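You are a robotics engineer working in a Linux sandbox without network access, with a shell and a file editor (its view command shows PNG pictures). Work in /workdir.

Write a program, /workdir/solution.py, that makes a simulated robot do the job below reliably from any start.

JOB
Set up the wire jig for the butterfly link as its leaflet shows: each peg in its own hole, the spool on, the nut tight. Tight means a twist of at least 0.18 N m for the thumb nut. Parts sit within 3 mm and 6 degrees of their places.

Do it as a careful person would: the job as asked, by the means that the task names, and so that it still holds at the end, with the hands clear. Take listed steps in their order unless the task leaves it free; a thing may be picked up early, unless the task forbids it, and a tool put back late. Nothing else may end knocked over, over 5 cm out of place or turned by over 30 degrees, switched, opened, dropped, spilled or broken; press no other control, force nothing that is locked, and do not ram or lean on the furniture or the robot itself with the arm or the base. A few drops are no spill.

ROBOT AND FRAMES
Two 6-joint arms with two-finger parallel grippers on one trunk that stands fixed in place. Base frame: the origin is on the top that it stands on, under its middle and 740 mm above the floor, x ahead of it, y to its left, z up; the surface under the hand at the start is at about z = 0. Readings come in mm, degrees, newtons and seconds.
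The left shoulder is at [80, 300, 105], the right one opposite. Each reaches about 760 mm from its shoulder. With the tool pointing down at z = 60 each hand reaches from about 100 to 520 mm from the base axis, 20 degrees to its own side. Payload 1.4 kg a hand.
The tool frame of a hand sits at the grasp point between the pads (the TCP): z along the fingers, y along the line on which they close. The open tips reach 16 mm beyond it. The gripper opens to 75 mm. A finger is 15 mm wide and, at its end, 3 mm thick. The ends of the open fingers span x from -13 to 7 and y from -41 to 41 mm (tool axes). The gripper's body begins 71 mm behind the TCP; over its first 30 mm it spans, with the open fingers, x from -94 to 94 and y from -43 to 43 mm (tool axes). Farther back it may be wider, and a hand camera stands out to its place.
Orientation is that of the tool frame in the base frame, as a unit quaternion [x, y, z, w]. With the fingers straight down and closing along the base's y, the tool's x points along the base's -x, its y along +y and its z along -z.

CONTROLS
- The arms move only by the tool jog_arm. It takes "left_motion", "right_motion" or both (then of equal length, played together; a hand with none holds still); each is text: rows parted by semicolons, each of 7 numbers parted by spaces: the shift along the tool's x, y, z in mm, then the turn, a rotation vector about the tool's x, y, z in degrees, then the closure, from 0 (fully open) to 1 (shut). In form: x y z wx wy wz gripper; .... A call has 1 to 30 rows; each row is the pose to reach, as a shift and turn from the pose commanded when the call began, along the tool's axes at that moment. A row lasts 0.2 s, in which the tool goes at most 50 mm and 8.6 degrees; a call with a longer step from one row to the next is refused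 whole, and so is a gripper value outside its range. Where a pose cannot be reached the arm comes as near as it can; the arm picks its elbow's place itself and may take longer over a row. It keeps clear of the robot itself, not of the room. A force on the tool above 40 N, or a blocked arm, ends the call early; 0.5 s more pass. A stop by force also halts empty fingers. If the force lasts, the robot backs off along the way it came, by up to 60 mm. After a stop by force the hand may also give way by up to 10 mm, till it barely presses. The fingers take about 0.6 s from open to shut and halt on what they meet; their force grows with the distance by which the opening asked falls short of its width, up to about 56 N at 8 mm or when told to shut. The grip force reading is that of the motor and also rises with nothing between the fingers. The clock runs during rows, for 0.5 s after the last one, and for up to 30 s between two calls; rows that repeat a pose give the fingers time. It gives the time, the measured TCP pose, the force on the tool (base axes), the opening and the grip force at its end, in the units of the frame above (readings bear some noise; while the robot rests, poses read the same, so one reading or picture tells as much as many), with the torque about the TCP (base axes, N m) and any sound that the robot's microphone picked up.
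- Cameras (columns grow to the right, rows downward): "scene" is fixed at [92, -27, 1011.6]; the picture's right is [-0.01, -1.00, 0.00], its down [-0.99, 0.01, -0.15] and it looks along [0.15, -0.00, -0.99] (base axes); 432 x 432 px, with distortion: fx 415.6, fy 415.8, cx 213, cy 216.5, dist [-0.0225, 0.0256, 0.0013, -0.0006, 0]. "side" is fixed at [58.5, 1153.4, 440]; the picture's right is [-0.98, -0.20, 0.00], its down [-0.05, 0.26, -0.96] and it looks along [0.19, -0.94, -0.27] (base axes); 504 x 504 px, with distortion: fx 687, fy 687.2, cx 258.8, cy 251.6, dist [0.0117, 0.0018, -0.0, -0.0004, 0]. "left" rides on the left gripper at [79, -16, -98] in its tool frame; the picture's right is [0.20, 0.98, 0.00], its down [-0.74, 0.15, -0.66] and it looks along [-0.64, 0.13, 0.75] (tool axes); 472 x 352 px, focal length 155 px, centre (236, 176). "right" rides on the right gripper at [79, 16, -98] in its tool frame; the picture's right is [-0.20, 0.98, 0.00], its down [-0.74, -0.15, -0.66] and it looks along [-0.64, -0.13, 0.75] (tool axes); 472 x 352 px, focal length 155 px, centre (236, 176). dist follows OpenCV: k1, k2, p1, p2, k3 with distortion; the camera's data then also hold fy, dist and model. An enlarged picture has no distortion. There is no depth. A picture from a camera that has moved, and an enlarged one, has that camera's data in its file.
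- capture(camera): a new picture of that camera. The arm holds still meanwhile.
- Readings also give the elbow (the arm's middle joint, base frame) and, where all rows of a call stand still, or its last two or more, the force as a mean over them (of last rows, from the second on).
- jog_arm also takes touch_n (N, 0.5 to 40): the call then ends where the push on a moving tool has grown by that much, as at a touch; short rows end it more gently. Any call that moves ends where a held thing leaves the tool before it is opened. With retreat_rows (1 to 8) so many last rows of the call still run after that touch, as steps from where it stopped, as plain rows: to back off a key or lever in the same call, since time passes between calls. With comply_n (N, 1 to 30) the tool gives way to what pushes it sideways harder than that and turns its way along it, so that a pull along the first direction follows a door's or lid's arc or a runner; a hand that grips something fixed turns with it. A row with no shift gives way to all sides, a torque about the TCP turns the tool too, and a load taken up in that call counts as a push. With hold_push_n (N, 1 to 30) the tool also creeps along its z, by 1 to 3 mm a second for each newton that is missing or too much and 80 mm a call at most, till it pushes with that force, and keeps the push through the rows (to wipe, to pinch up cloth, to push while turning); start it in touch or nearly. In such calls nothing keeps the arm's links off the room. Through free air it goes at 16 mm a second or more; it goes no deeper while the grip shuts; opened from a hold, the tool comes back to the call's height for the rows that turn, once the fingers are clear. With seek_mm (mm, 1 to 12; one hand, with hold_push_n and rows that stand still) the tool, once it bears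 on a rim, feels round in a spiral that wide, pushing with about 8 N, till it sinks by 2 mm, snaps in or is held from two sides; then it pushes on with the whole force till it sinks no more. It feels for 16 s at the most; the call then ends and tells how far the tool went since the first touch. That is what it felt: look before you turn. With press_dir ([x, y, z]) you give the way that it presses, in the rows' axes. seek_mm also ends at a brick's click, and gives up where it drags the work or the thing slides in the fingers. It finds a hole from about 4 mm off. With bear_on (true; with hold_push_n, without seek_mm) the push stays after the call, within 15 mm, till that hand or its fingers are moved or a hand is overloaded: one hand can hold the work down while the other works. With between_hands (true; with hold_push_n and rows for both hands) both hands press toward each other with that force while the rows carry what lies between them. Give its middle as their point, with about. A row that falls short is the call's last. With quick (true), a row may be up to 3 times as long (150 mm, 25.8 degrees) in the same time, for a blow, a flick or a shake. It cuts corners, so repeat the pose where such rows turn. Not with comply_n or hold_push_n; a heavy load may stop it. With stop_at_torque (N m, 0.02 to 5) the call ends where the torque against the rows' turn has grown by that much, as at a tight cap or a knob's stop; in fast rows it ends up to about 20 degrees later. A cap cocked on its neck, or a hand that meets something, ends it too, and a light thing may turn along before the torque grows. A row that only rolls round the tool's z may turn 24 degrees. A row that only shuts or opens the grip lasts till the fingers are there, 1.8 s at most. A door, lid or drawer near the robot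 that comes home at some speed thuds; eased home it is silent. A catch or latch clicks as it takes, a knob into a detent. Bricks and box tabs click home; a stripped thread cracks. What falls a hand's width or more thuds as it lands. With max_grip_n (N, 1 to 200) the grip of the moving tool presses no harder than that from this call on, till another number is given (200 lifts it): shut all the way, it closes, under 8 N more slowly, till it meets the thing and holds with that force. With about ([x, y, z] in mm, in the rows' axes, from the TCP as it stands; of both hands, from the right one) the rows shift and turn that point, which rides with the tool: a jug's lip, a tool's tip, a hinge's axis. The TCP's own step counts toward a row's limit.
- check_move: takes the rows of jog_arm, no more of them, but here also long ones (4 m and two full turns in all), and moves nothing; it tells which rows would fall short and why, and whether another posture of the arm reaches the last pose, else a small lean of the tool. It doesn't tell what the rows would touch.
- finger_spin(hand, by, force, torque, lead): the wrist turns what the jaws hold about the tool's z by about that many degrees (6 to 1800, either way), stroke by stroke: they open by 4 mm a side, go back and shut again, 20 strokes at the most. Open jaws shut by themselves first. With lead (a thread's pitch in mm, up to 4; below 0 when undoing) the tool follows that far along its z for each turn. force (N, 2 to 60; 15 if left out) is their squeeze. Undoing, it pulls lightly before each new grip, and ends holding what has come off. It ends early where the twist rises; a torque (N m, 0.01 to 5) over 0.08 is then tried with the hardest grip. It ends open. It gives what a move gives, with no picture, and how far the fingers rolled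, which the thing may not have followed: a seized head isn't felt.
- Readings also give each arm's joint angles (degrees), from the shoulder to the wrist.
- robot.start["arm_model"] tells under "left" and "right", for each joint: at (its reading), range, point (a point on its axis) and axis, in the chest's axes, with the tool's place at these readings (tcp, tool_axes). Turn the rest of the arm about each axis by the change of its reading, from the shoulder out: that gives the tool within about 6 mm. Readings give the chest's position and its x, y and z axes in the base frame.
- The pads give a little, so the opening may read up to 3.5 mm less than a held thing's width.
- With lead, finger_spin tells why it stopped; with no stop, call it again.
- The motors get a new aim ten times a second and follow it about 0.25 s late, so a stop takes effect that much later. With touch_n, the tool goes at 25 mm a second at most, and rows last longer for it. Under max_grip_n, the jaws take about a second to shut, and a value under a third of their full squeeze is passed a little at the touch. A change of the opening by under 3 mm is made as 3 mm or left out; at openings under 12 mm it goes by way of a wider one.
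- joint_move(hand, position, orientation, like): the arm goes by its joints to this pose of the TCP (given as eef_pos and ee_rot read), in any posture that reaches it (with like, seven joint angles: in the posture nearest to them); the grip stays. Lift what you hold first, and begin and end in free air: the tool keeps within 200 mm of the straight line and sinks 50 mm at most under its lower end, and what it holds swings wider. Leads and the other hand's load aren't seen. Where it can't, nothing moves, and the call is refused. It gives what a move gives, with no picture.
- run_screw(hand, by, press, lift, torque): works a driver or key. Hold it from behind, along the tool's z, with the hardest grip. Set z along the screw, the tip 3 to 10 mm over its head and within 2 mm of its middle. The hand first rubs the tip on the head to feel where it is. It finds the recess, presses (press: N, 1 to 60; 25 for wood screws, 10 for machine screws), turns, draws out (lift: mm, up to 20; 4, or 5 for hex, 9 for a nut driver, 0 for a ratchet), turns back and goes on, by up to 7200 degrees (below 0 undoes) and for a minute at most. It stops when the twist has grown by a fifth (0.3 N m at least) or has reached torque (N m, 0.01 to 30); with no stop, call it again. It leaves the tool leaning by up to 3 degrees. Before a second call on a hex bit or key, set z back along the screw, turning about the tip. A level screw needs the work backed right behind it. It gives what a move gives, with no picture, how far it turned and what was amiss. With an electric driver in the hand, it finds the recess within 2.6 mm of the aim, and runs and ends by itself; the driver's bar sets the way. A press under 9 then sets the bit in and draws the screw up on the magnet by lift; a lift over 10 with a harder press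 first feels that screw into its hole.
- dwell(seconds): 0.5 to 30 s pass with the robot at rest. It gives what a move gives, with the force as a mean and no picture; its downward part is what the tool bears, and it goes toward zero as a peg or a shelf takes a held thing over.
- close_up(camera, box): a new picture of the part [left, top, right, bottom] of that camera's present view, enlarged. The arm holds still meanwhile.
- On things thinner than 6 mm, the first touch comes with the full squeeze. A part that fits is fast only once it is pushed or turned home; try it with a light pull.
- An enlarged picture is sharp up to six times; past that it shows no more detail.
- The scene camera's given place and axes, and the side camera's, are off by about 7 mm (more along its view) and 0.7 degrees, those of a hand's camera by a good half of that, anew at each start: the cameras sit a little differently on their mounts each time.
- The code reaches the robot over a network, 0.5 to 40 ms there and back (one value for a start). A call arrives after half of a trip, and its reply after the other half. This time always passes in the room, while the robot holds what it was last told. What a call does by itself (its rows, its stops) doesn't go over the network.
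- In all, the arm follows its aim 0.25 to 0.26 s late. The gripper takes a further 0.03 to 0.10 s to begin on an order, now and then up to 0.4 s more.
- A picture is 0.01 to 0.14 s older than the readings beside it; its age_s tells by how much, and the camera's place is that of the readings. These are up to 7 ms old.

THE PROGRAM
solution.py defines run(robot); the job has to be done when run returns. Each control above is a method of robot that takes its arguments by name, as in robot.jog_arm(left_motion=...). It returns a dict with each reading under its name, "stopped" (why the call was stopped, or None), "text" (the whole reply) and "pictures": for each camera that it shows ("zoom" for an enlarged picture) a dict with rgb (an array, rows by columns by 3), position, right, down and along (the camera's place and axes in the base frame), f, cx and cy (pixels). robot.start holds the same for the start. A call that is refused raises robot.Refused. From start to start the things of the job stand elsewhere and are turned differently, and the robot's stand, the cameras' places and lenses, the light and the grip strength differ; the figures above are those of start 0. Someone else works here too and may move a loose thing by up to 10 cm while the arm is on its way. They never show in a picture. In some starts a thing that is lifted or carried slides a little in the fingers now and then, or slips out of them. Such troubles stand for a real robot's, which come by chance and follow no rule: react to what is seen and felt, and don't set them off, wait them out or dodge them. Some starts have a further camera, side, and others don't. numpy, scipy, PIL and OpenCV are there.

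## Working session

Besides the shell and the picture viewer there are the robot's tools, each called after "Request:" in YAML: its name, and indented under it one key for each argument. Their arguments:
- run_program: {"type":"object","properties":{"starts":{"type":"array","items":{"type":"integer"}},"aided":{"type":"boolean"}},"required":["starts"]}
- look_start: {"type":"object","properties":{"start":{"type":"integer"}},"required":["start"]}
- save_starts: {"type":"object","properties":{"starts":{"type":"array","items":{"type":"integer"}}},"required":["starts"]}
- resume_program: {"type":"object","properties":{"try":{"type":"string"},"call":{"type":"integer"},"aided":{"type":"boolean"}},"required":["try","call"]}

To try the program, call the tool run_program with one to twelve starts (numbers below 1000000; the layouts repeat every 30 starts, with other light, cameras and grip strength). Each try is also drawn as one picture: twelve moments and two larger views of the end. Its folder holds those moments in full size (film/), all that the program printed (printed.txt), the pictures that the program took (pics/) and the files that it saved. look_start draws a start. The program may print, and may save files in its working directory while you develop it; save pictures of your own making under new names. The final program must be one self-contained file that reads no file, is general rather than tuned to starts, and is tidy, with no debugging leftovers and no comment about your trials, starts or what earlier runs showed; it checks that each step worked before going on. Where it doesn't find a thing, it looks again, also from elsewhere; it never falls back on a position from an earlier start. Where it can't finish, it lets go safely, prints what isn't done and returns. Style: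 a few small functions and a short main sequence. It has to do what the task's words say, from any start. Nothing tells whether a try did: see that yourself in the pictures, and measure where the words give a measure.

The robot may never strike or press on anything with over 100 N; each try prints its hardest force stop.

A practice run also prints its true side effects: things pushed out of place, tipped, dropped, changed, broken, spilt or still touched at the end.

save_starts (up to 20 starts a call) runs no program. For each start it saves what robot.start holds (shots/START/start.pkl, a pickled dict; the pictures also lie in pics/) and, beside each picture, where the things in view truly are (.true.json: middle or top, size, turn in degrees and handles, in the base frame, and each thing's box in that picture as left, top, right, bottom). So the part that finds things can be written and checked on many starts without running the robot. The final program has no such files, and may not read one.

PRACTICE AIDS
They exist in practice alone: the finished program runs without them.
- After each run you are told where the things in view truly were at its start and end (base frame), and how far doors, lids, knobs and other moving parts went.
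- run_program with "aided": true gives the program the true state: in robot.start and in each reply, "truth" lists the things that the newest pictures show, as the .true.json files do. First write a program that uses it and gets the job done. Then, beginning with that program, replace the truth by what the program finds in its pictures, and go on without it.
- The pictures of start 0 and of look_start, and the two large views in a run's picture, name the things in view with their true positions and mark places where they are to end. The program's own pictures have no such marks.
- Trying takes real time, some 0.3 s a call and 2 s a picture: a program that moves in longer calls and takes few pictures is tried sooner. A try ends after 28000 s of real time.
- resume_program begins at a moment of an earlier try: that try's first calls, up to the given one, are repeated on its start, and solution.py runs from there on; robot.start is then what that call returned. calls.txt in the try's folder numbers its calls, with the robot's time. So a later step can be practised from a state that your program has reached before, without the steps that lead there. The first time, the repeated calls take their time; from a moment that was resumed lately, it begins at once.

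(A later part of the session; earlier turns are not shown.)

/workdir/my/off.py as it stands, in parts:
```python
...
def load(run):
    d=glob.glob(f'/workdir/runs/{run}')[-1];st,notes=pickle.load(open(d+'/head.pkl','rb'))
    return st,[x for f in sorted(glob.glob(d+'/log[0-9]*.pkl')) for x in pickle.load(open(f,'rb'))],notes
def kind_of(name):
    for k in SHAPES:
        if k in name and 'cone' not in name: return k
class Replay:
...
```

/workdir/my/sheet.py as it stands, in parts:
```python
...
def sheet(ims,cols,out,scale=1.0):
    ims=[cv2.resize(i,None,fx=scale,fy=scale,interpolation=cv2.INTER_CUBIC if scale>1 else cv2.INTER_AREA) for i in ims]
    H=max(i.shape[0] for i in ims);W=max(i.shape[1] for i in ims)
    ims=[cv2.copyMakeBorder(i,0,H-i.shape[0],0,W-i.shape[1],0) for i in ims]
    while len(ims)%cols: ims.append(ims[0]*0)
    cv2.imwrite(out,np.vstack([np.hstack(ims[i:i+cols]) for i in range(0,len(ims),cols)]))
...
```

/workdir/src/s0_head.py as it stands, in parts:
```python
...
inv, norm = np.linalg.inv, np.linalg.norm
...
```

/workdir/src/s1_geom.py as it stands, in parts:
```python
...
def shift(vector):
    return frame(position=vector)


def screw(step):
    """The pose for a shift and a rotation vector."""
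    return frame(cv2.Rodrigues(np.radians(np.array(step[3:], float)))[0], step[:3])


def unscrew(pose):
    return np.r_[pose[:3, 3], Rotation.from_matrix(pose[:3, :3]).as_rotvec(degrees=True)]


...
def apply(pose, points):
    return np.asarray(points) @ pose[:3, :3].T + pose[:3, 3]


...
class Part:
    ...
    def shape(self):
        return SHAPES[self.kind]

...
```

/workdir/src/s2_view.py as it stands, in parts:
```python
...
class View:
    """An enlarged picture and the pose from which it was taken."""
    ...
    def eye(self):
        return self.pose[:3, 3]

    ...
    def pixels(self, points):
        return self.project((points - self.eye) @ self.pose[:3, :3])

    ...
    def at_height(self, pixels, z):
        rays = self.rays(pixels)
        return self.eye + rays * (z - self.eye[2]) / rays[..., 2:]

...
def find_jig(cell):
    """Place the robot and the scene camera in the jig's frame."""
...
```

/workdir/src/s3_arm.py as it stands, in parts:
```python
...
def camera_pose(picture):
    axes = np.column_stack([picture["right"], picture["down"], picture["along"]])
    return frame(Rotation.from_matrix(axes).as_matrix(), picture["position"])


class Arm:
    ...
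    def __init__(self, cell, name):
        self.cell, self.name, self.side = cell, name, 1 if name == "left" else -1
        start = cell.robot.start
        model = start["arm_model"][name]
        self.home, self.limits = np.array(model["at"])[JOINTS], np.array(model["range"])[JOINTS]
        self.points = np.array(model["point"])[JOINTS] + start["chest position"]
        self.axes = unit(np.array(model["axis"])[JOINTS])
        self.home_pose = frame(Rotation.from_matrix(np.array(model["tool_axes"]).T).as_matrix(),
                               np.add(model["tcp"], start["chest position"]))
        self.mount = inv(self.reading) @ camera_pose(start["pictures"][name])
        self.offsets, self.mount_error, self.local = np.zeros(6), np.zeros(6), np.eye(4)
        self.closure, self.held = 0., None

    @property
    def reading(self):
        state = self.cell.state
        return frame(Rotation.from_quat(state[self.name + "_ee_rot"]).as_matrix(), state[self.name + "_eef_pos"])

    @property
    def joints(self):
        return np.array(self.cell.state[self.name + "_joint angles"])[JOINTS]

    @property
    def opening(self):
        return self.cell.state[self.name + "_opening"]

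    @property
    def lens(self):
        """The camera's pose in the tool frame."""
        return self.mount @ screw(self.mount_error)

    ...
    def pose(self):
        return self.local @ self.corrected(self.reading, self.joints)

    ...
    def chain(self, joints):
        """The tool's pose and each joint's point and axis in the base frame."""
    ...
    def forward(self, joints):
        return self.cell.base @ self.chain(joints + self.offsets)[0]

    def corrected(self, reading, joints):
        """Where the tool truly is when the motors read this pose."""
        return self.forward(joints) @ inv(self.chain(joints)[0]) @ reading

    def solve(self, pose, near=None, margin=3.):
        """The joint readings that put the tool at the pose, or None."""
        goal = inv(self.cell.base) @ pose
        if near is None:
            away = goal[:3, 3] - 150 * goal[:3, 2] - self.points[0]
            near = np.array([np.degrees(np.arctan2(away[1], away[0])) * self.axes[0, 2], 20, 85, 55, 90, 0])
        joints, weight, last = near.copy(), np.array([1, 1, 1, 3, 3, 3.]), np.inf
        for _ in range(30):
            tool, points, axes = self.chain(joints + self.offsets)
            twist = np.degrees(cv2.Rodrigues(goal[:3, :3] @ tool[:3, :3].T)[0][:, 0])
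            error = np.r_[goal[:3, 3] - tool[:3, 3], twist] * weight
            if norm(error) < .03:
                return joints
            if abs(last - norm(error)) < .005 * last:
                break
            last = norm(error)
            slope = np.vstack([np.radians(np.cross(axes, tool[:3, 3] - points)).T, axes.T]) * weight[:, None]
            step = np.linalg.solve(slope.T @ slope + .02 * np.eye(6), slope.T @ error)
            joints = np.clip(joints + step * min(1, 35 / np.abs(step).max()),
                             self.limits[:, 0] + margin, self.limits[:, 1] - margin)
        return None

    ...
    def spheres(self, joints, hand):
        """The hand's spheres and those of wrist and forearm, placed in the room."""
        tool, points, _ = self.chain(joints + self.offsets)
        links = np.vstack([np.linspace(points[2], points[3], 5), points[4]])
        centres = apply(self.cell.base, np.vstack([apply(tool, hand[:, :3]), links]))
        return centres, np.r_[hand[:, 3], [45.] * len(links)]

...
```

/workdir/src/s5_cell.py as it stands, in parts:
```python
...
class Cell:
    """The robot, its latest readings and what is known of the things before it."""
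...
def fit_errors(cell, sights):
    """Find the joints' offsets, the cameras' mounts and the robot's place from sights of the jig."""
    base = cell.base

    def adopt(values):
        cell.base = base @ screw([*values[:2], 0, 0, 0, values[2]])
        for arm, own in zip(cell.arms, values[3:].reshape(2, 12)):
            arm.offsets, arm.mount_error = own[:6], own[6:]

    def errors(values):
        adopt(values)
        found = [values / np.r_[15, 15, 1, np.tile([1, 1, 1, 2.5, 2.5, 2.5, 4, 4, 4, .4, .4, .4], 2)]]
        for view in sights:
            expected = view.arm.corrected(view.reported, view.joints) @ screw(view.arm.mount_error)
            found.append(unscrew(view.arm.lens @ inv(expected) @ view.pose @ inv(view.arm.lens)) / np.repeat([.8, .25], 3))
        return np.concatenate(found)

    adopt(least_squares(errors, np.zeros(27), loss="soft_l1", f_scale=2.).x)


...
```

```bash
cd /workdir && cat my/build.sh my/devlog.py my/off.py my/sheet.py my/e5.py my/ds.py; ls runs | head -50; ls runs/010_start5
```

```text
#!/bin/bash
cd /workdir; cat src/s*.py "$@" my/devlog.py > solution.py; python3 -m py_compile solution.py
import pickle, time, traceback
np.set_printoptions(precision=2, suppress=True, linewidth=200)
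class Rec:
    def __init__(s, robot):
        s._r = robot; s.start = robot.start; s.Refused = robot.Refused; s.log = []; s.notes = []
    def __getattr__(s, name):
        def f(**k):
            try: r = getattr(s._r, name)(**k)
            except s.Refused as e:
                s.log.append((name, k, str(e))); raise
            s.log.append((name, k, r)); return r
        return f
    def save(s):
        pickle.dump((s.start, s.notes), open('head.pkl', 'wb'))
        for i in range(0, len(s.log), 60): pickle.dump(s.log[i:i+60], open(f'log{i//60:03d}.pkl', 'wb'))
        open('notes.txt', 'w').write('\n'.join(f'{i} {n}' for i, n in s.notes) + '\n')
def note(*a):
    REC.notes.append((len(REC.log), ' '.join(f'{x:.2f}' if isinstance(x, float) else str(x) for x in a)))
def truth(cell):
    tr = cell.robot.start['truth']; return tr if isinstance(tr, list) else tr['things']
def kind_of(name):
    for k in SHAPES:
        if k in name and 'cone' not in name: return k
_run = run
def run(robot):
    global REC
    REC = Rec(robot)
    try: _run(REC)
    except Exception:
        note(traceback.format_exc()); print(traceback.format_exc()[-600:])
    REC.save()
# offline helpers: exec this to get the program's namespace + log loading + replay
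import glob,pickle,sys,os,time,json
sys.path.insert(0,'/workdir/my')
from sheet import sheet
exec(compile(''.join(open(f).read() for f in sorted(glob.glob('/workdir/src/s*.py'))),'/workdir/solution.py','exec'))
np.set_printoptions(precision=2, suppress=True, linewidth=200)
def note(*a): print(*a)
def load(run):
    d=glob.glob(f'/workdir/runs/{run}')[-1];st,notes=pickle.load(open(d+'/head.pkl','rb'))
    return st,[x for f in sorted(glob.glob(d+'/log[0-9]*.pkl')) for x in pickle.load(open(f,'rb'))],notes
def kind_of(name):
    for k in SHAPES:
        if k in name and 'cone' not in name: return k
class Replay:
    class Refused(Exception): pass
    def __init__(s,run): s.start,s.log,s.notes=load(run);s.i=0
    def __getattr__(s,name):
        def f(**k):
            n,kk,r=s.log[s.i];s.i+=1
            assert n==name,(s.i,n,name)
            if isinstance(r,str): raise s.Refused(r)
            return r
        return f
import cv2,sys,numpy as np
def sheet(ims,cols,out,scale=1.0):
    ims=[cv2.resize(i,None,fx=scale,fy=scale,interpolation=cv2.INTER_CUBIC if scale>1 else cv2.INTER_AREA) for i in ims]
    H=max(i.shape[0] for i in ims);W=max(i.shape[1] for i in ims)
    ims=[cv2.copyMakeBorder(i,0,H-i.shape[0],0,W-i.shape[1],0) for i in ims]
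    while len(ims)%cols: ims.append(ims[0]*0)
    cv2.imwrite(out,np.vstack([np.hstack(ims[i:i+cols]) for i in range(0,len(ims),cols)]))
if __name__=='__main__':
    ims=[]
    for f in sys.argv[4:]:
        i=cv2.imread(f);cv2.putText(i,f.split('/')[-1][:-4],(3,14),0,.45,(255,0,255),1);ims.append(i)
    sheet(ims,int(sys.argv[2]),sys.argv[1],float(sys.argv[3]))
def run(robot):
    cell=Cell(robot)
    find_jig(cell);note('base',unscrew(inv(cell.base)))
    for arm in cell.arms: park(arm)
    for arm in cell.arms: look(cell,arm,arm.pose[:3,3]+arm.pose[:3,2]*10,58)
    for x,y in itertools.product((-190,20,230),(-130,100)): look(cell,None,np.array([x,y,15.]),150)
    sights=calibrate(cell);note('sights',len(sights),[(a.offsets,a.mount_error) for a in cell.arms])
    th=[t for t in truth(cell) if kind_of(t['name'])]
    j=np.array(cell.base);jt=[t for t in truth(cell) if t['name']=='wire jig']
    for t in th:
        look(cell,None,apply(cell.base,t['centre']),35)
    cell.parts=[Part(kind_of(t['name']),shift(apply(cell.base,t['centre'])+UP*3)) for t in th]
    rng=np.random.default_rng(int(abs(th[0]['centre'][0])))
    for arm in cell.arms:
        for t,p in zip(th,cell.parts):
            if not(t['tilt'] or rng.random()<(.5 if p.kind in('nut','collar','spool') else .15)): continue
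            if min(cell.arms,key=lambda a:norm(a.foot-p.centre)) is not arm: continue
            for sw,pitch in itertools.product((0,30,-30,60,-60),(10,25,0)):
                q=arm.solve(tool_pose(p.centre+UP*50,heading_from(arm,p.centre)+sw,pitch)@shift([-5,0,0]))
                if q is not None and clearance(arm,q,hand_spheres(75,arm.side))>18: break
            else: note('no hover',t);continue
            travel(arm,q);look(cell,arm,p.centre,35);note('hover',t['name'],t['centre'])
            if rng.random()<.3: look(cell,arm,arm.pose[:3,3]+arm.pose[:3,2]*10,58)
        park(arm)
exec(open('/workdir/my/off.py').read())
import copy
DS={}
for d in sorted(glob.glob('/workdir/runs/009_*')+glob.glob('/workdir/runs/010_*')):
    name=d.split('/')[-1];rb=Replay(name);cell=Cell(rb)
    try:
        find_jig(cell)
        for arm in cell.arms: park(arm)
        fing=[look(cell,arm,arm.pose[:3,3],58) for arm in cell.arms]
        tiles=[look(cell,None,np.zeros(3),150) for i in range(6)]
        sights=calibrate(cell)
    except Exception as e: print(name,repr(e));continue
    th=[t for t in rb.start['truth'] if kind_of(t['name'])]
    for t in th:
        t['kind']=kind_of(t['name']);t['X']=apply(cell.base,t['centre']);t['scene']=look(cell,None,t['X'],35);t['hand']=None
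    for i,n in rb.notes:
        if n.startswith('hover'):
            t=[t for t in th if str(t['centre']) in n][0];nm,k,r=rb.log[i-1];arm=cell.arms[k['camera']=='right']
            cell.state=[r for _,_,r in rb.log[:i] if 'left_eef_pos' in r][-1];rb.i=i-1;t['hand']=look(cell,arm,t['X'],35)
    rb.log=None;cell.robot=type('R',(),{})();cell.robot=None
    DS[int(name.split('start')[1])]=dict(cell=cell,fing=fing,tiles=tiles,sights=sights,th=th,start=rb.start)
    for v in fing+tiles+sights+[t[k] for t in th for k in('scene','hand') if t[k]]: v.rgb=v.rgb.astype(np.uint8)
for s in DS: pickle.dump(DS[s],open(f'/workdir/my/ds_{s}.pkl','wb'))
ims=[]
for s,D in DS.items():
    for t in D['th']:
        if t['tilt']:
            im=t['scene'].rgb[146:286,146:286,::-1].copy();cv2.putText(im,f"{s} t{t['tilt']}",(2,12),0,.4,(255,0,255));ims.append(im)
sheet(ims,7,'/workdir/my/a.png',1.5)
sheet([t['hand'].rgb[...,::-1] for D in DS.values() for t in D['th'] if t['tilt'] and t['hand']],5,'/workdir/my/b.png',.65)
002_start1
003_start0
004_start0
005_start0
005_start6
006_start0
006_start13
006_start7
007_start0
008_start13
008_start4
009_start13
009_start4
010_start1
010_start10
010_start12
010_start14
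010_start16
010_start17
010_start3
010_start30
010_start5
010_start9
calls.txt
film
film.png
head.pkl
log000.pkl
notes.txt
pics
printed.txt
solution.py
```

View /workdir/start0/pics/000_scene.png

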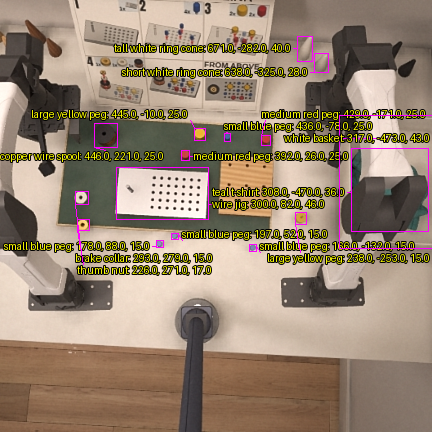

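```bash
cd /workdir && cat > my/t.py <<'E'
exec(open('/workdir/my/off.py').read())
rb=Replay('010_start5');cell=Cell(rb)
print([t for t in rb.start['truth'] if t['name']=='wire jig'])
find_jig(cell);print(unscrew(inv(cell.base)))
ims=[r['pictures']['zoom']['rgb'][...,::-1] for n,k,r in rb.log if n=='close_up']
print(len(ims))
sheet(ims,4,'/workdir/my/a.png',.8)
E
python3 my/t.py
```

```text
[]
[198.95 -61.8    0.     0.     0.   -55.3 ]
17
```

View /workdir/my/a.png

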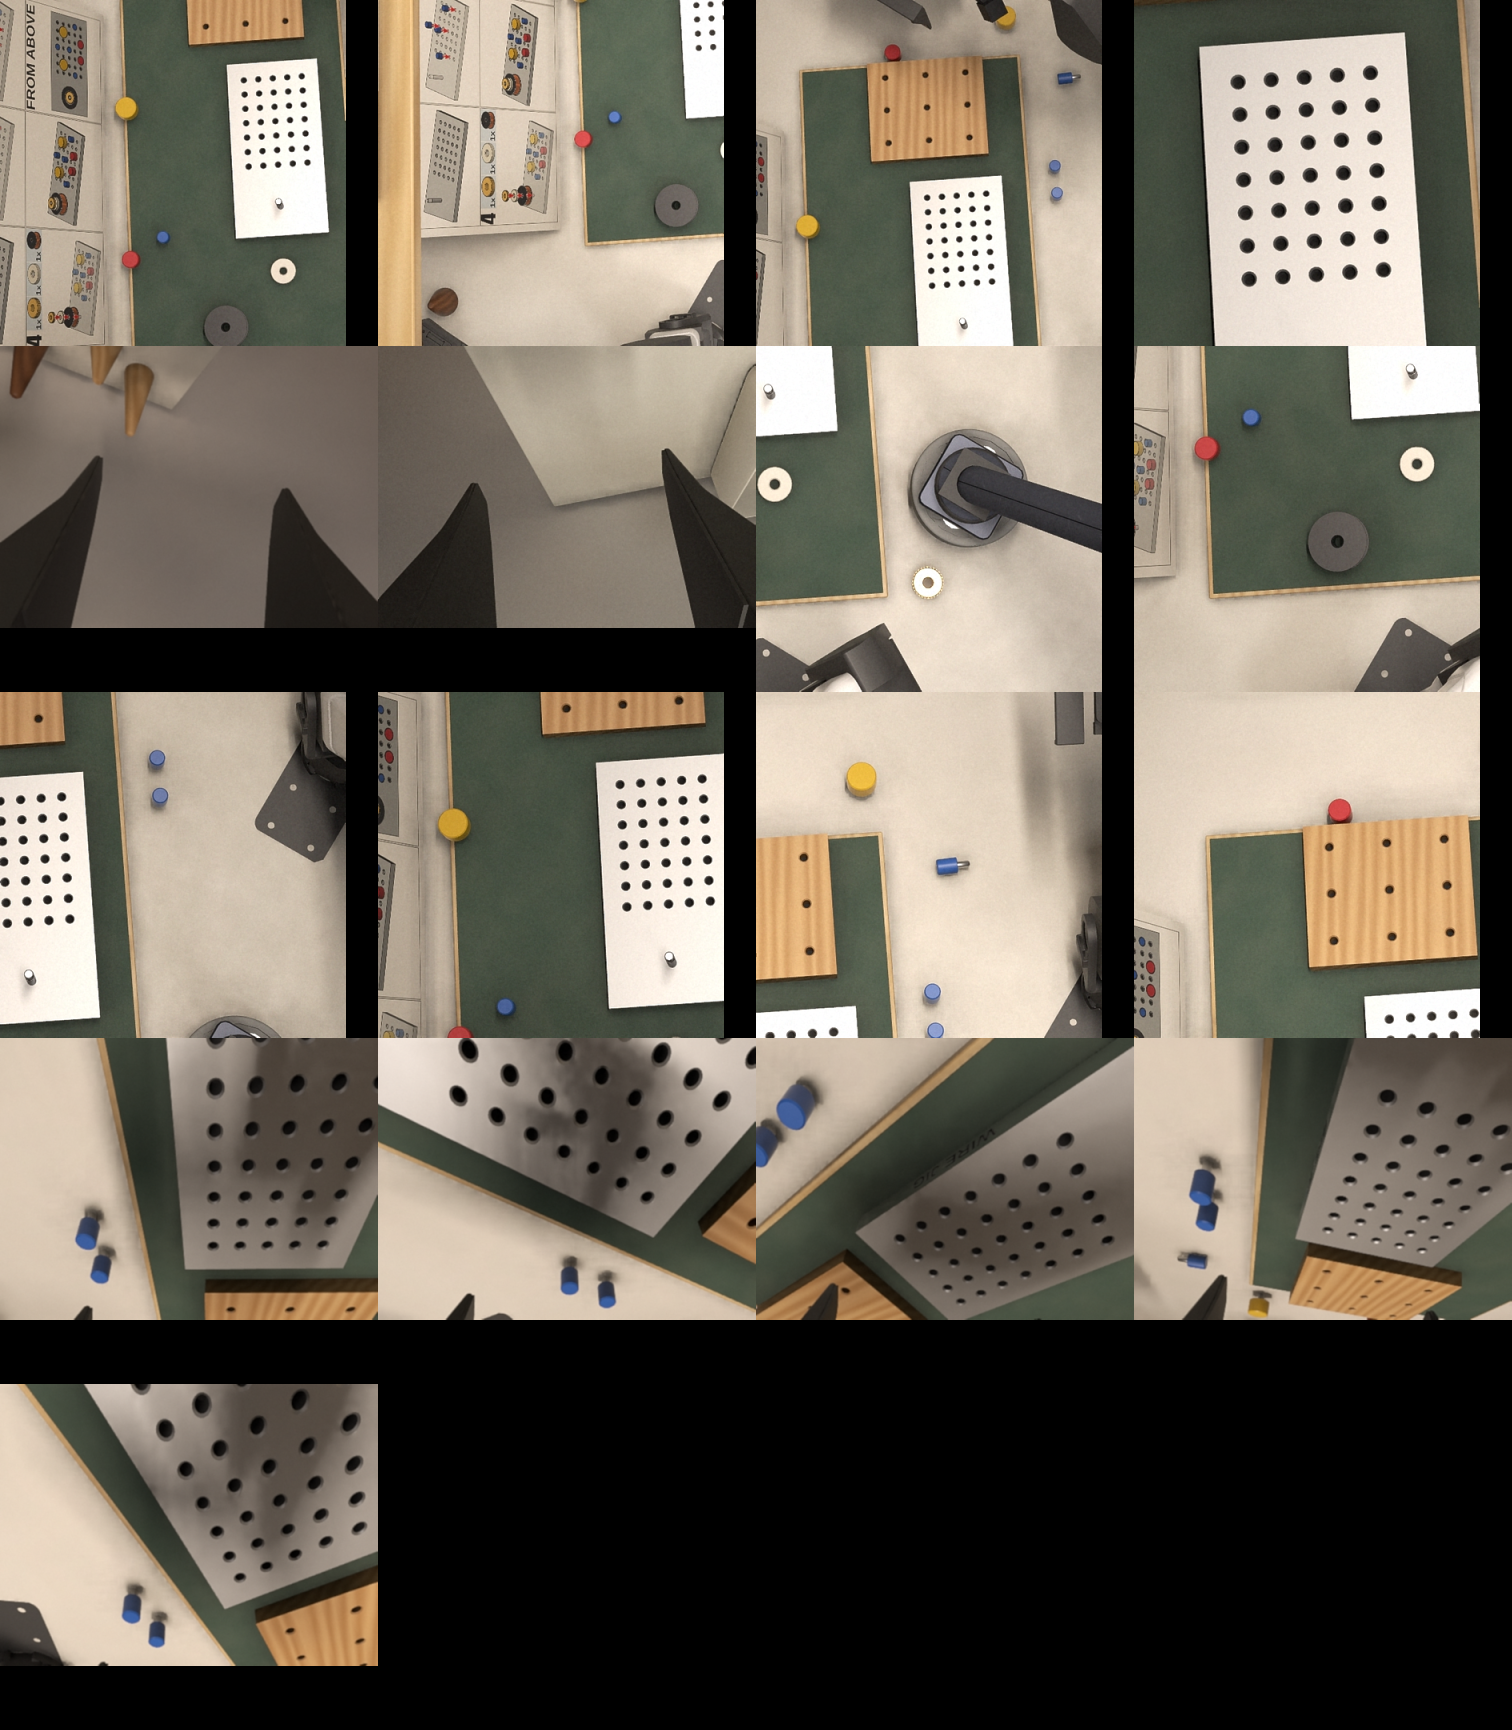

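```bash
cd /workdir && cat > my/t.py <<'E'
exec(open('/workdir/my/off.py').read())
for s in range(20):
    st=pickle.load(open(f'shots/{s}/start.pkl','rb'));p=st['pictures']['scene']
    f=glob.glob(f'shots/{s}/pics/*scene*.true.json')[0];tr=json.load(open(f));tr=tr if isinstance(tr,list) else tr['things']
    v=View(p,camera_pose(p));e=[]
    for t in tr:
        if kind_of(t['name']):
            b=t['box'];px=np.array([b[0]+b[2],b[1]+b[3]])/2
            e.append(v.at_height(px,t['centre'][2])-t['centre'])
    j=[t for t in tr if t['name']=='wire jig']
    print(s,np.array(p['position']),np.array(p['along']),round(p['f']),p['rgb'].shape[:2],'err',np.median(e,0)[:2],'jig',(j[0]['centre'],j[0]['yaw']) if j else None,'side' in st['pictures'])
E
python3 my/t.py
```

```text
0 [  92.   -27.  1011.6] [ 0.15 -0.   -0.99] 416 (432, 432) err [ 1.74 11.27] jig ([300.0, 82.0, 46.0], -94.0) True
1 [  4.1  37.3 994.4] [ 0.27 -0.13 -0.95] 370 (432, 432) err [ 4.44 -4.16] jig None True
2 [ 21.7 174.1 989.3] [ 0.25 -0.27 -0.93] 399 (432, 432) err [ 4.02 -2.86] jig None True
3 [  24.3   89.2 1010.2] [ 0.24 -0.21 -0.95] 365 (432, 432) err [ -1.7  -13.33] jig ([291.0, -72.0, 46.0], -76.0) True
4 [  55.   -78.6 1009.2] [ 0.21 -0.04 -0.98] 361 (432, 432) err [-0.37  2.13] jig None True
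5 [  45.5  113.  1471.1] [ 0.11 -0.18 -0.98] 567 (432, 432) err [-32.54 -19.72] jig None True
6 [ 57.6  53.8 981.8] [ 0.22 -0.11 -0.97] 392 (432, 432) err [4.54 3.85] jig ([277.0, 85.0, 46.0], -84.0) True
7 [ 33.9  62.9 961.8] [ 0.29 -0.14 -0.95] 394 (432, 432) err [-11.87   2.93] jig ([277.0, 43.0, 46.0], -88.0) True
8 [  3.6  66.7 970.8] [ 0.32 -0.15 -0.94] 386 (432, 432) err [  1.66 -15.11] jig None True
9 [  78.9 -236.5  972. ] [ 0.15  0.35 -0.92] 456 (432, 432) err [-3.67  4.46] jig ([288.0, 141.0, 46.0], -89.0) True
10 [ 294.4  -13.3 1039.3] [-0.08 -0.14 -0.99] 392 (432, 432) err [-6.91 -1.36] jig ([271.0, -55.0, 46.0], -88.0) True
11 [ -70.5 -110.3  960.3] [ 0.28  0.09 -0.96] 404 (432, 432) err [-0.25 -6.34] jig None True
12 [  63.2   63.8 1000.2] [ 0.18 -0.13 -0.98] 371 (432, 432) err [  5.71 -15.88] jig None True
13 [  52.  -125.1  974.6] [ 0.23  0.11 -0.97] 417 (432, 432) err [ -6.95 -16.7 ] jig ([300.0, 51.0, 46.0], -84.0) True
14 [  41.1 -110.1  984.7] [ 0.24  0.11 -0.97] 392 (432, 432) err [-11.5   -6.24] jig ([278.0, 99.0, 46.0], -93.0) True
15 [   9.  -137.7  975.7] [ 0.32  0.16 -0.93] 382 (432, 432) err [-1.15  4.31] jig ([335.0, 129.0, 46.0], -100.0) True
16 [ 70.1  53.3 997.3] [ 0.19 -0.15 -0.97] 373 (432, 432) err [11.21 -0.79] jig None True
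17 [   0.3 -101.6  997.7] [ 0.25  0.05 -0.97] 499 (432, 432) err [-13.99   8.9 ] jig None True
18 [-53.6 108.8 974. ] [ 0.29 -0.21 -0.93] 367 (432, 432) err [-12.43   7.07] jig None True
19 [  27.5   81.  1002.2] [ 0.24 -0.11 -0.96] 433 (432, 432) err [-5.43  4.16] jig None True
```

```bash
cd /workdir && cat >> my/off.py <<'E'
DSS=[1,3,4,9,10,12,13,14,16,17,30]
def ds(s):
    D=pickle.load(open(f'/workdir/my/ds_{s}.pkl','rb'))
    for v in D['fing']+D['tiles']+D['sights']+[t[k] for t in D['th'] for k in('scene','hand') if t[k]]: v.rgb=v.rgb.astype(np.float32)
    return D
def bgr(v): return np.clip(v.rgb,0,255).astype(np.uint8)[...,::-1].copy()
def crop(im,c,h,out=None):
    r=cv2.getRectSubPix(im,(int(2*h),int(2*h)),(float(c[0]),float(c[1])))
    return cv2.resize(r,(out,out),interpolation=cv2.INTER_CUBIC) if out else r
def label(im,s): cv2.putText(im,s,(2,12),0,.4,(255,0,255));return im
E
cat > my/t.py <<'E'
exec(open('/workdir/my/off.py').read())
ims=[]
for s in DSS:
    for t in ds(s)['th']:
        v=t['hand']
        if v:
            r=(36 if t['kind']=='spool' else 24)*v.f/norm(v.eye-t['X'])
            ims.append(label(crop(bgr(v),v.pixels(t['X']),r,200),f"{s} {t['kind']} {t['tilt']}"))
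print(len(ims));sheet(ims,8,'/workdir/my/a.png')
E
python3 my/t.py
```

```text
39
```

View /workdir/my/a.png

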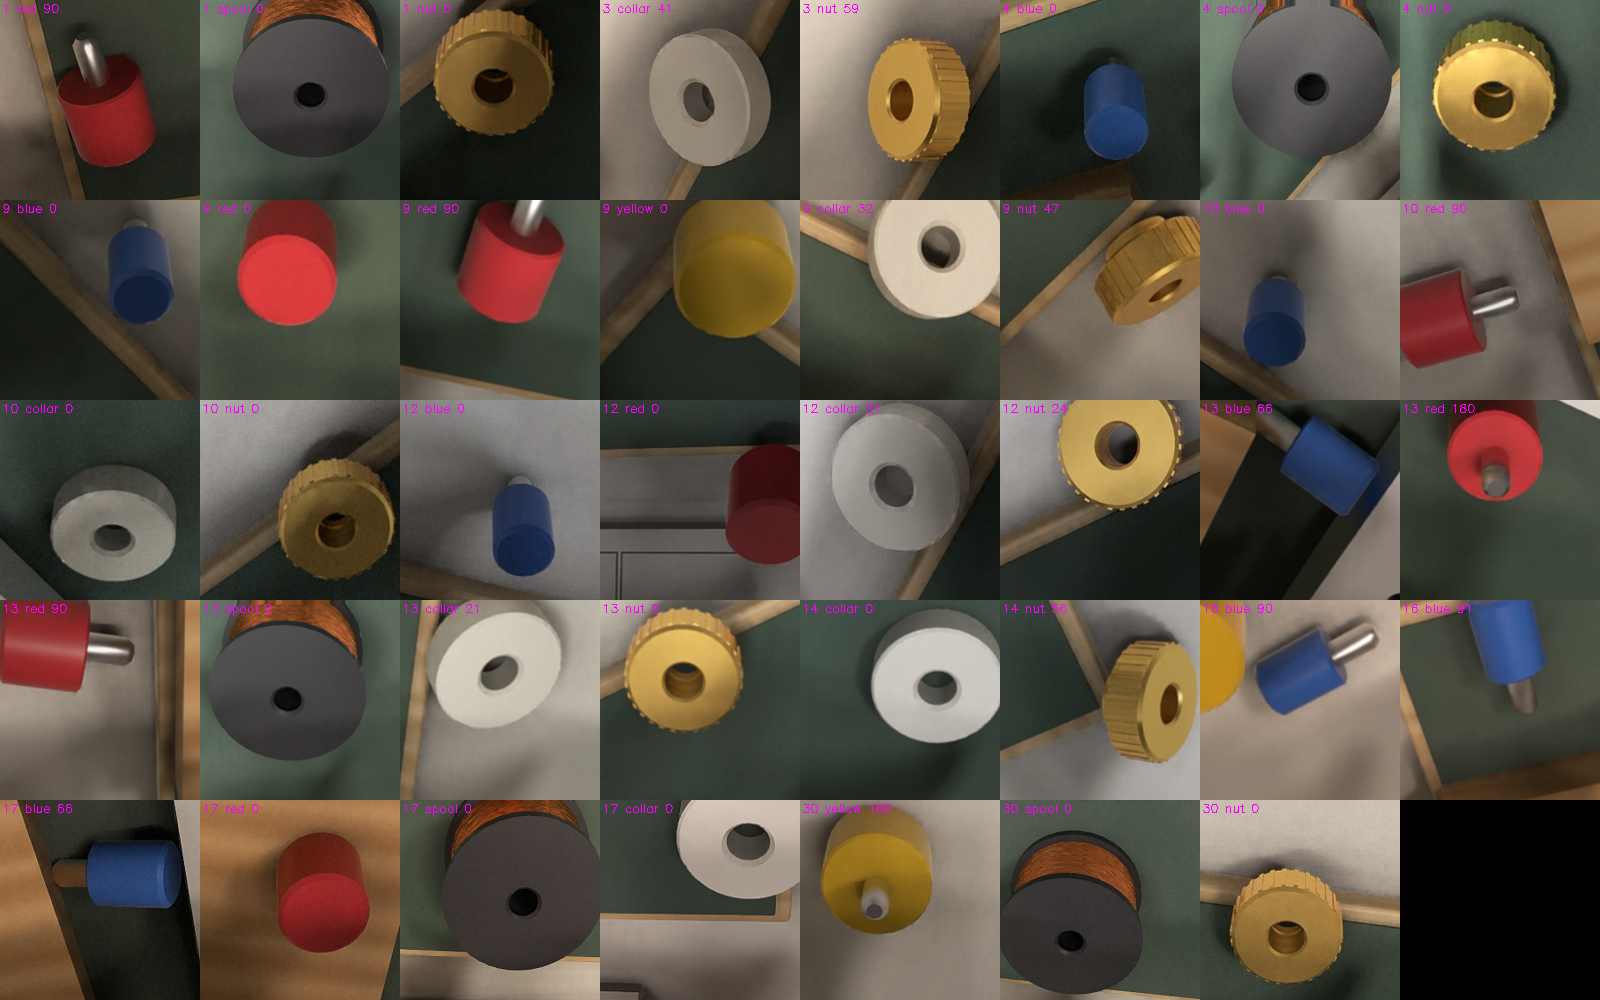

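```bash
cd /workdir && cat > my/t.py <<'E'
exec(open('/workdir/my/off.py').read())
for s in DSS:
    D=ds(s);cell=D['cell'];j=[t for t in D['start']['truth'] if t['name']=='wire jig']
    print(s,unscrew(inv(cell.base))[[0,1,5]],(j[0]['centre'],j[0]['yaw']) if j else None,len(D['sights']),D['start']['chest position'])
    for a in cell.arms: print('    ',a.offsets,a.mount_error)
    r=[unscrew(v.arm.lens@inv(v.arm.corrected(v.reported,v.joints)@screw(v.arm.mount_error))@v.pose@inv(v.arm.lens)) for v in D['sights']]
    print('     rms',np.sqrt(np.mean(np.square(r),0)))
E
python3 my/t.py
```

```text
1 [290.24  -1.13 -85.88] None 10 [0.0, -0.1, 105.0]
     [-0.75  0.13  1.24  1.11  0.07  0.84] [-2.72  2.49 -1.74  0.24  0.09  0.13]
     [ 1.02  0.04  0.49 -0.16  2.6   2.28] [-0.02  3.22  4.46  0.45 -0.02  0.06]
     rms [0.45 0.49 0.41 0.11 0.21 0.18]
3 [290.61 -75.08 -77.57] ([291.0, -72.0, 46.0], -76.0) 9 [0.0, 0.1, 105.1]
     [ 1.7   0.53  0.55 -2.16  0.99 -1.18] [-2.62 -0.93 -6.37  0.35  0.24  0.34]
     [-0.45 -0.12  1.08  0.38  1.21 -0.17] [-2.78  1.13  5.24  0.2  -0.07  0.02]
     rms [0.36 0.49 0.84 0.14 0.19 0.21]
4 [223.61 -14.9  -48.83] None 8 [0.0, 0.2, 105.1]
     [-0.69 -0.3   0.97  1.55  0.9   1.91] [-2.78  3.68 11.89  0.06 -0.09 -0.08]
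     [ 1.4   0.01  0.54 -0.98  1.4   0.76] [-1.06  6.02  1.48  0.04  0.34  0.38]
     rms [0.42 0.5  0.25 0.1  0.2  0.17]
9 [277.19 142.45 -89.28] ([288.0, 141.0, 46.0], -89.0) 10 [-0.1, -0.1, 105.2]
     [ 0.76 -0.63  1.64  1.58  1.74  0.38] [-1.73  2.65  4.44  0.23  0.17  0.17]
     [0.09 0.24 0.94 2.15 0.65 1.54] [-0.6  -1.56 -7.65  0.23  0.35  0.37]
     rms [0.47 0.39 0.38 0.15 0.29 0.2 ]
10 [283.7  -59.74 -89.65] ([271.0, -55.0, 46.0], -88.0) 10 [0.1, -0.0, 105.1]
     [ 1.26  0.11  0.86 -4.27  0.29  1.27] [-4.16  2.79 -3.43  0.38  0.27  0.31]
     [-1.6   0.06  0.63 -1.33 -0.28 -0.33] [-0.85  0.11  5.08  0.17  0.04  0.06]
     rms [0.82 0.54 0.58 0.22 0.29 0.77]
12 [291.51  13.58 -75.29] None 10 [0.0, 0.0, 105.0]
     [-1.64 -0.18  2.15  1.14  2.5   3.37] [-3.67  2.09  0.08  0.55  0.38  0.31]
     [ 0.71 -0.1   1.22 -2.51 -2.28 -0.9 ] [0.92 2.95 9.53 0.28 0.28 0.21]
     rms [0.93 0.75 0.92 0.25 0.45 0.94]
13 [293.19  47.83 -84.19] ([300.0, 51.0, 46.0], -84.0) 10 [0.1, 0.0, 104.9]
     [ 0.7  -0.36  1.31  0.36  0.04  0.59] [-0.2  -1.4  -3.65  0.13  0.05  0.04]
     [-0.78  0.02  1.67  1.93  0.6  -1.3 ] [-1.89  1.06  2.02  0.17  0.37  0.34]
     rms [0.44 0.31 0.2  0.18 0.26 0.32]
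14 [278.19 104.27 -92.86] ([278.0, 99.0, 46.0], -93.0) 10 [0.2, -0.0, 105.0]
     [ 0.67 -0.62  1.56 -0.38  4.09  0.86] [-0.74  0.91  0.11 -0.14 -0.03 -0.04]
     [ 0.45  0.32  0.8  -1.37  0.05  1.71] [-1.05  1.16  4.61  0.4  -0.04  0.06]
     rms [0.51 0.52 0.49 0.13 0.19 0.2 ]
16 [240.59   1.03 -74.47] None 9 [0.0, -0.0, 104.9]
     [-2.    0.04  1.85  4.17  0.15 -2.17] [ 3.05 -1.37 -2.19  0.23  0.09  0.07]
     [ 0.9   0.17  1.4   0.09 -0.84  1.44] [-3.26 -0.26 -1.75  0.45  0.28  0.42]
     rms [0.74 0.31 0.36 0.28 0.32 0.45]
17 [261.01  15.62 -77.06] None 10 [0.1, -0.0, 105.0]
     [-0.24  0.54  1.63  1.66  2.19  1.17] [-2.09  3.55  3.92 -0.23  0.02  0.03]
     [ 1.96  0.56  0.59 -0.15  2.42 -0.64] [-5.11  4.74  7.29  0.6  -0.3  -0.13]
     rms [0.51 0.34 0.34 0.14 0.21 0.27]
30 [307.28  75.77 -95.61] ([300.0, 82.0, 46.0], -94.0) 10 [-0.0, -0.1, 105.0]
     [ 1.66 -0.22  0.8  -3.35 -0.01  0.42] [-0.3  -0.3   0.6   0.22 -0.05 -0.05]
     [-0.95  0.27  0.82  0.39  2.56  2.56] [ 0.99 -1.95 -3.57  0.53  0.17  0.19]
     rms [0.37 0.53 0.32 0.11 0.18 0.19]
```

```bash
cd /workdir && python3 - <<'E'
import re
p='src/s3_arm.py';s=open(p).read()
s=s.replace("self.offsets, self.mount_error, self.local = np.zeros(6), np.zeros(6), np.eye(4)","self.offsets, self.mount_error, self.stand_error, self.local = np.zeros(6), np.zeros(6), np.zeros(3), np.eye(4)")
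s=s.replace('''    @property
    def foot(self):
        return apply(self.cell.base, self.points[0])
''','''    @property
    def base(self):
        return self.cell.base @ shift(self.stand_error)

    @property
    def foot(self):
        return apply(self.base, self.points[0])
''')
s=s.replace("return self.cell.base @ self.chain(joints + self.offsets)[0]","return self.base @ self.chain(joints + self.offsets)[0]")
s=s.replace("goal = inv(self.cell.base) @ pose","goal = inv(self.base) @ pose")
s=s.replace("centres = apply(self.cell.base, np.vstack","centres = apply(self.base, np.vstack")
open(p,'w').write(s)
p='src/s5_cell.py';s=open(p).read()
s=s.replace("values[3:].reshape(2, 12)","values[3:].reshape(2, 15)").replace("arm.offsets, arm.mount_error = own[:6], own[6:]","arm.offsets, arm.mount_error, arm.stand_error = own[:6], own[6:12], own[12:]")
s=s.replace("np.r_[15, 15, 1, np.tile([1, 1, 1, 2.5, 2.5, 2.5, 4, 4, 4, .4, .4, .4], 2)]","np.r_[25, 25, 1, np.tile([1.2, .5, 1.2, 2.5, 2.5, 2.5, 4, 4, 6, .4, .4, .4, 7, 7, 7], 2)]").replace("np.zeros(27)","np.zeros(33)")
open(p,'w').write(s)
E
cat > my/t.py <<'E'
exec(open('/workdir/my/off.py').read())
for s in DSS:
    D=ds(s);cell=D['cell'];j=[t for t in D['start']['truth'] if t['name']=='wire jig']
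    t0=time.time();fit_errors(cell,D['sights'])
    print(s,unscrew(inv(cell.base))[[0,1,5]],(j[0]['centre'],j[0]['yaw']) if j else None,len(D['sights']),round(time.time()-t0,1))
    for a in cell.arms: print('    ',a.offsets,a.mount_error,a.stand_error, (a.chain(a.home+a.offsets)[0]-a.home_pose)[:3,3]+a.stand_error)
    r=[unscrew(v.arm.lens@inv(v.arm.corrected(v.reported,v.joints)@screw(v.arm.mount_error))@v.pose@inv(v.arm.lens)) for v in D['sights']]
    print('     rms',np.sqrt(np.mean(np.square(r),0)))
E
python3 my/t.py
```

```text
1 [289.93  -2.45 -86.18] None 10 1.2
     [-0.37  0.04  1.35  1.1   0.07  0.92] [-2.77  2.64 -1.88  0.24  0.11  0.14] [ 2.   -0.09 -0.28] [-7.78  1.59 -4.39]
     [0.7  0.02 0.28 0.06 2.61 2.27] [-0.02  3.54  4.32  0.46 -0.02  0.07] [-1.98  0.07 -1.35] [-3.19 -1.65 -2.43]
     rms [0.41 0.48 0.41 0.11 0.21 0.18]
3 [292.75 -72.93 -77.25] ([291.0, -72.0, 46.0], -76.0) 9 0.9
     [ 0.86  0.15  0.51 -1.76  1.   -1.64] [-2.14 -0.27 -6.99  0.41  0.06  0.17] [-2.89 -3.08 -3.38] [ 2.64 -4.15 -7.32]
     [-0.5  -0.22  0.73  0.86  1.22 -0.52] [-2.8   1.51  4.86  0.19  0.01  0.07] [ 2.74  3.04 -2.54] [-3.7  -3.82 -3.29]
     rms [0.29 0.52 0.82 0.11 0.19 0.21]
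4 [222.13 -16.2  -49.14] None 8 1.4
     [-0.02 -0.14  0.99  1.43  0.89  2.24] [-3.12  3.98 11.72 -0.   -0.01 -0.01] [2.42 1.36 0.52] [-6.48  2.38 -6.26]
     [ 1.3   0.06  0.24 -0.76  1.41  0.96] [-1.02  6.5   1.33  0.05  0.3   0.35] [-2.31 -1.36 -1.57] [-0.05  3.04 -3.33]
     rms [0.38 0.45 0.24 0.09 0.19 0.18]
9 [275.25 142.76 -89.3 ] ([288.0, 141.0, 46.0], -89.0) 10 1.0
     [ 1.03 -0.48  0.96  2.14  1.72  0.62] [-1.78  3.01  4.14  0.2   0.21  0.21] [-1.29  1.73 -2.85] [-14.15   0.42  -1.85]
     [0.58 0.22 0.98 2.11 0.63 2.01] [-0.24 -0.82 -7.89  0.2   0.2   0.25] [ 1.45 -1.77 -0.83] [-10.94   1.19  -3.7 ]
     rms [0.45 0.31 0.39 0.14 0.29 0.2 ]
10 [285.8  -57.81 -89.25] ([271.0, -55.0, 46.0], -88.0) 10 1.0
     [ 0.36 -0.06  0.99 -4.23  0.26  0.83] [-3.87  3.18 -3.64  0.42  0.14  0.19] [-3.61 -2.11 -0.85] [10.48 -4.32 -6.95]
     [-1.48 -0.06  0.33 -0.88 -0.3  -0.58] [-0.85  0.36  4.82  0.16  0.1   0.1 ] [ 3.46  2.12 -2.23] [ 5.87 -6.25 -3.72]
     rms [0.78 0.49 0.57 0.22 0.29 0.77]
12 [292.54  11.96 -75.67] None 10 1.3
     [-1.45 -0.32  2.22  1.23  2.5   3.2 ] [-3.6   2.49 -0.27  0.55  0.32  0.27] [ 2.35 -1.54 -1.05] [-11.81  11.54  -6.15]
     [ 0.03 -0.12  0.89 -2.13 -2.28 -1.17] [0.87 3.58 9.11 0.28 0.35 0.25] [-2.43  1.52 -2.28] [ 3.09  7.42 -6.21]
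     rms [0.9  0.75 0.91 0.26 0.45 0.93]
13 [292.11  48.88 -83.95] ([300.0, 51.0, 46.0], -84.0) 10 1.0
     [ 0.57 -0.25  0.9   0.67  0.04  0.69] [-0.27 -0.3  -4.46  0.12  0.07  0.05] [-1.68  0.75 -2.53] [-8.06 -2.94 -3.89]
     [-0.32 -0.04  1.57  2.08  0.58 -1.09] [-1.79  1.59  1.77  0.16  0.32  0.3 ] [ 1.75 -0.74 -1.4 ] [-12.85  -5.13  -4.92]
     rms [0.44 0.34 0.22 0.17 0.27 0.32]
14 [278.2  103.77 -92.8 ] ([278.0, 99.0, 46.0], -93.0) 10 1.0
     [ 0.56 -0.58  0.88  0.27  4.1   0.81] [-0.77  1.77 -0.54 -0.15 -0.05 -0.05] [-0.28 -0.98 -3.89] [-4.85  7.06 -3.4 ]
     [ 0.37  0.07  0.6  -0.91  0.05  1.59] [-1.01  2.01  4.02  0.41 -0.01  0.08] [ 0.28  1.04 -3.47] [ 1.88  4.36 -6.69]
     rms [0.48 0.52 0.51 0.12 0.19 0.19]
16 [238.51  -0.89 -74.93] None 9 0.9
     [-1.01  0.08  1.49  4.49  0.11 -1.69] [ 2.93 -0.07 -3.15  0.2   0.21  0.16] [ 3.43  1.58 -2.93] [-21.35   8.85  -4.28]
     [ 0.75  0.16  0.85  0.58 -0.84  1.74] [-3.19  0.81 -2.26  0.47  0.22  0.37] [-3.25 -1.58 -3.61] [-8.91  6.54 -6.98]
     rms [0.72 0.3  0.33 0.25 0.32 0.46]
17 [262.7   14.15 -77.42] None 10 1.4
     [-0.26  0.15  1.69  1.96  2.22  0.81] [-2.07  3.74  3.88 -0.2  -0.06 -0.03] [ 2.24 -3.05 -2.09] [-12.73   4.33  -7.17]
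     [ 1.04  0.3   0.57  0.14  2.43 -1.15] [-5.21  4.73  7.18  0.62 -0.17 -0.05] [-2.37  3.03 -1.57] [-4.89  1.21 -5.08]
     rms [0.48 0.32 0.2  0.15 0.21 0.25]
30 [305.44  77.58 -95.24] ([300.0, 82.0, 46.0], -94.0) 10 1.3
     [ 1.38 -0.15  0.28 -2.91  0.    0.49] [-0.34  0.5   0.08  0.22 -0.04 -0.04] [-3.01  0.66 -2.86] [ 7.97 -8.19 -4.9 ]
     [-0.26  0.11  0.71  0.66  2.55  2.85] [ 1.31 -1.02 -4.15  0.51  0.08  0.12] [ 3.12 -0.64 -2.62] [-2.18 -7.4  -5.26]
     rms [0.36 0.5  0.32 0.11 0.18 0.19]
```

```bash
cd /workdir && cat > my/t.py <<'E'
exec(open('/workdir/my/off.py').read())
ims=[]
for s in DSS[:6]:
    D=ds(s)
    for v in D['fing']:
        a=v.arm;v.pose=a.mount;im=bgr(v);im=(255*(im/255.)**.6).astype(np.uint8)
        for sg in(-1,1):
            for p in [(7,37.5,16),(7,40.5,16),(-4,37.5,16),(-4,40.5,16),(7,37.5,0),(7,37.5,-20),(-19.4,37.5,0),(-38.6,37.5,-20)]:
                u=v.pixels(np.array(p)*[1,sg,1]);cv2.circle(im,tuple(np.round(u).astype(int)),1,(0,0,255),-1)
        ims.append(label(im,f"{s} {a.name} {v.opening} f{v.f:.0f} {a.mount_error[:3]}"))
sheet(ims,3,'/workdir/my/a.png')
E
python3 my/t.py
```

```text
(no output)
```

View /workdir/my/a.png

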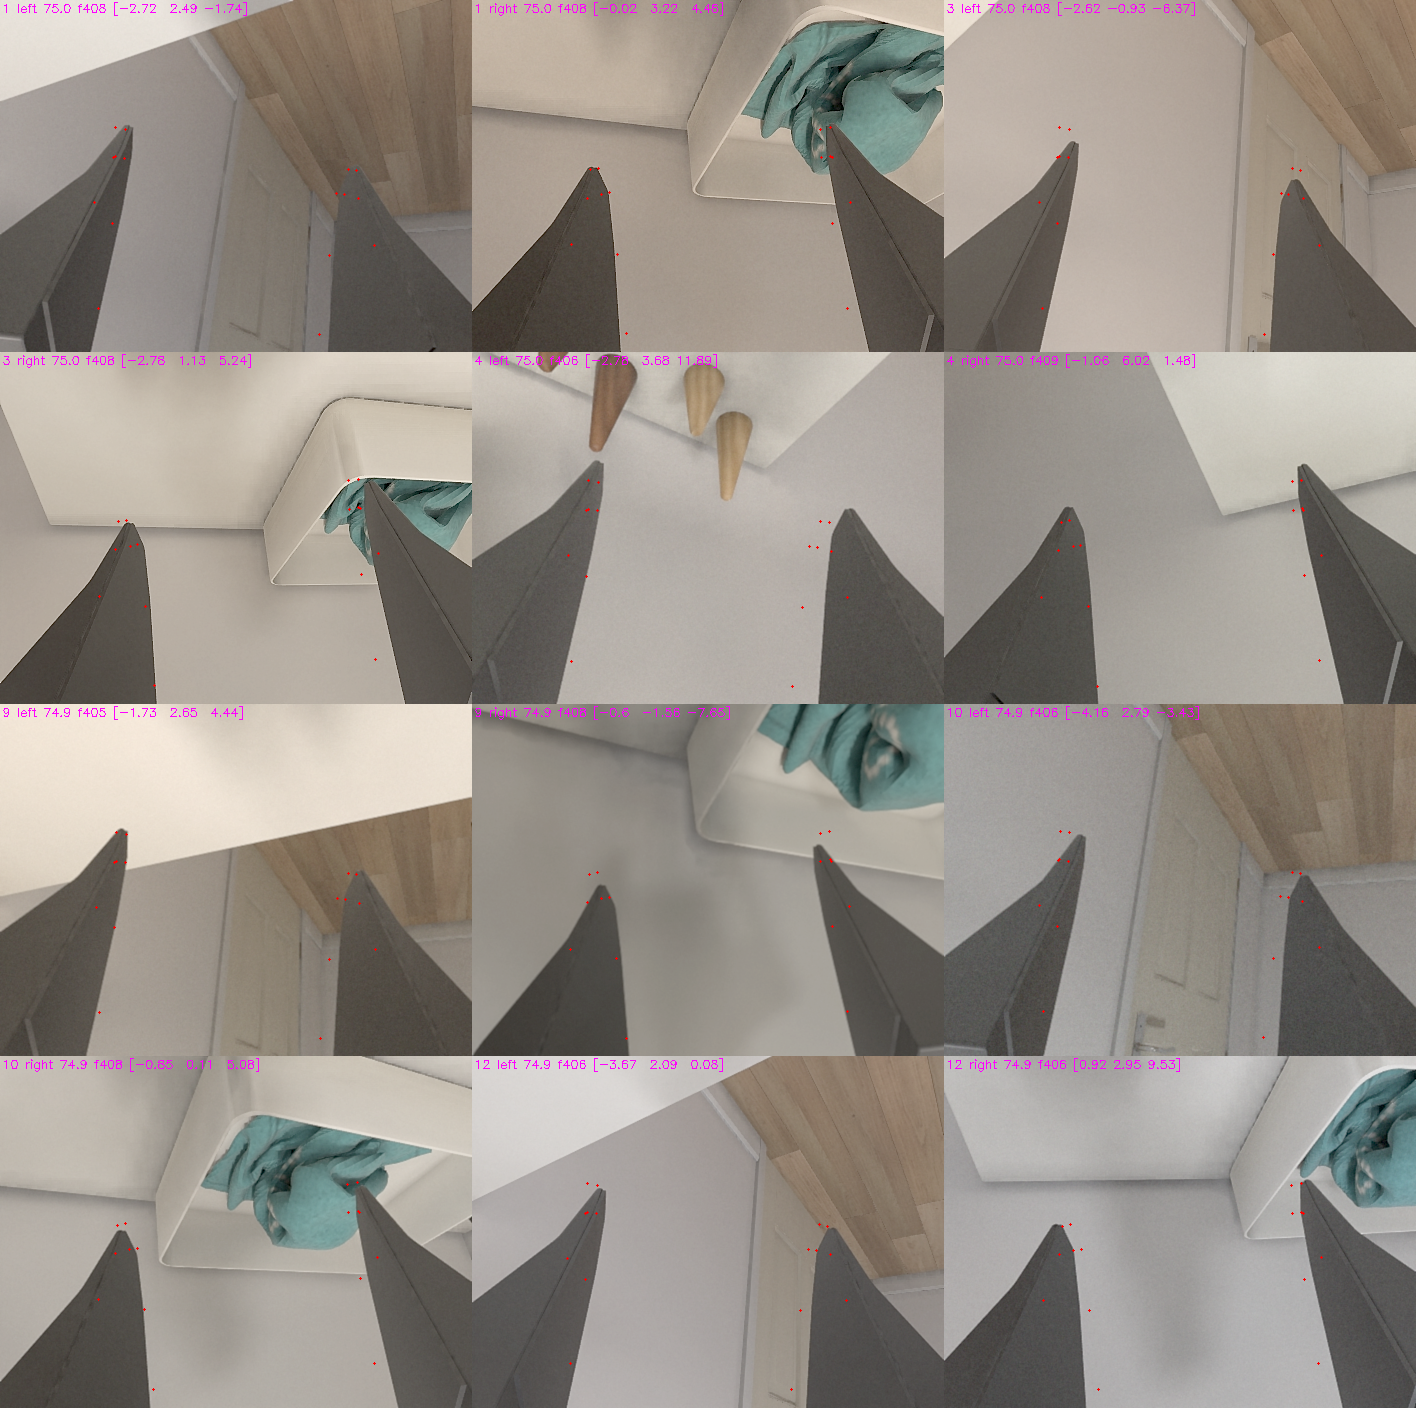

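```bash
cd /workdir && cat > my/t.py <<'E'
exec(open('/workdir/my/off.py').read())
ims=[]
for s in DSS:
    D=ds(s)
    for t in sorted(D['th'],key=lambda t:t['kind']):
        v=t['scene'];r=36*v.f/norm(v.eye-t['X'])
        ims.append(label(crop(bgr(v),v.pixels(t['X']),r,128),f"{s} {t['kind'][:3]} {t['tilt']}"))
    while len(ims)%11: ims.append(ims[0]*0)
sheet(ims,11,'/workdir/my/a.png')
E
python3 my/t.py
```

```text
(no output)
```

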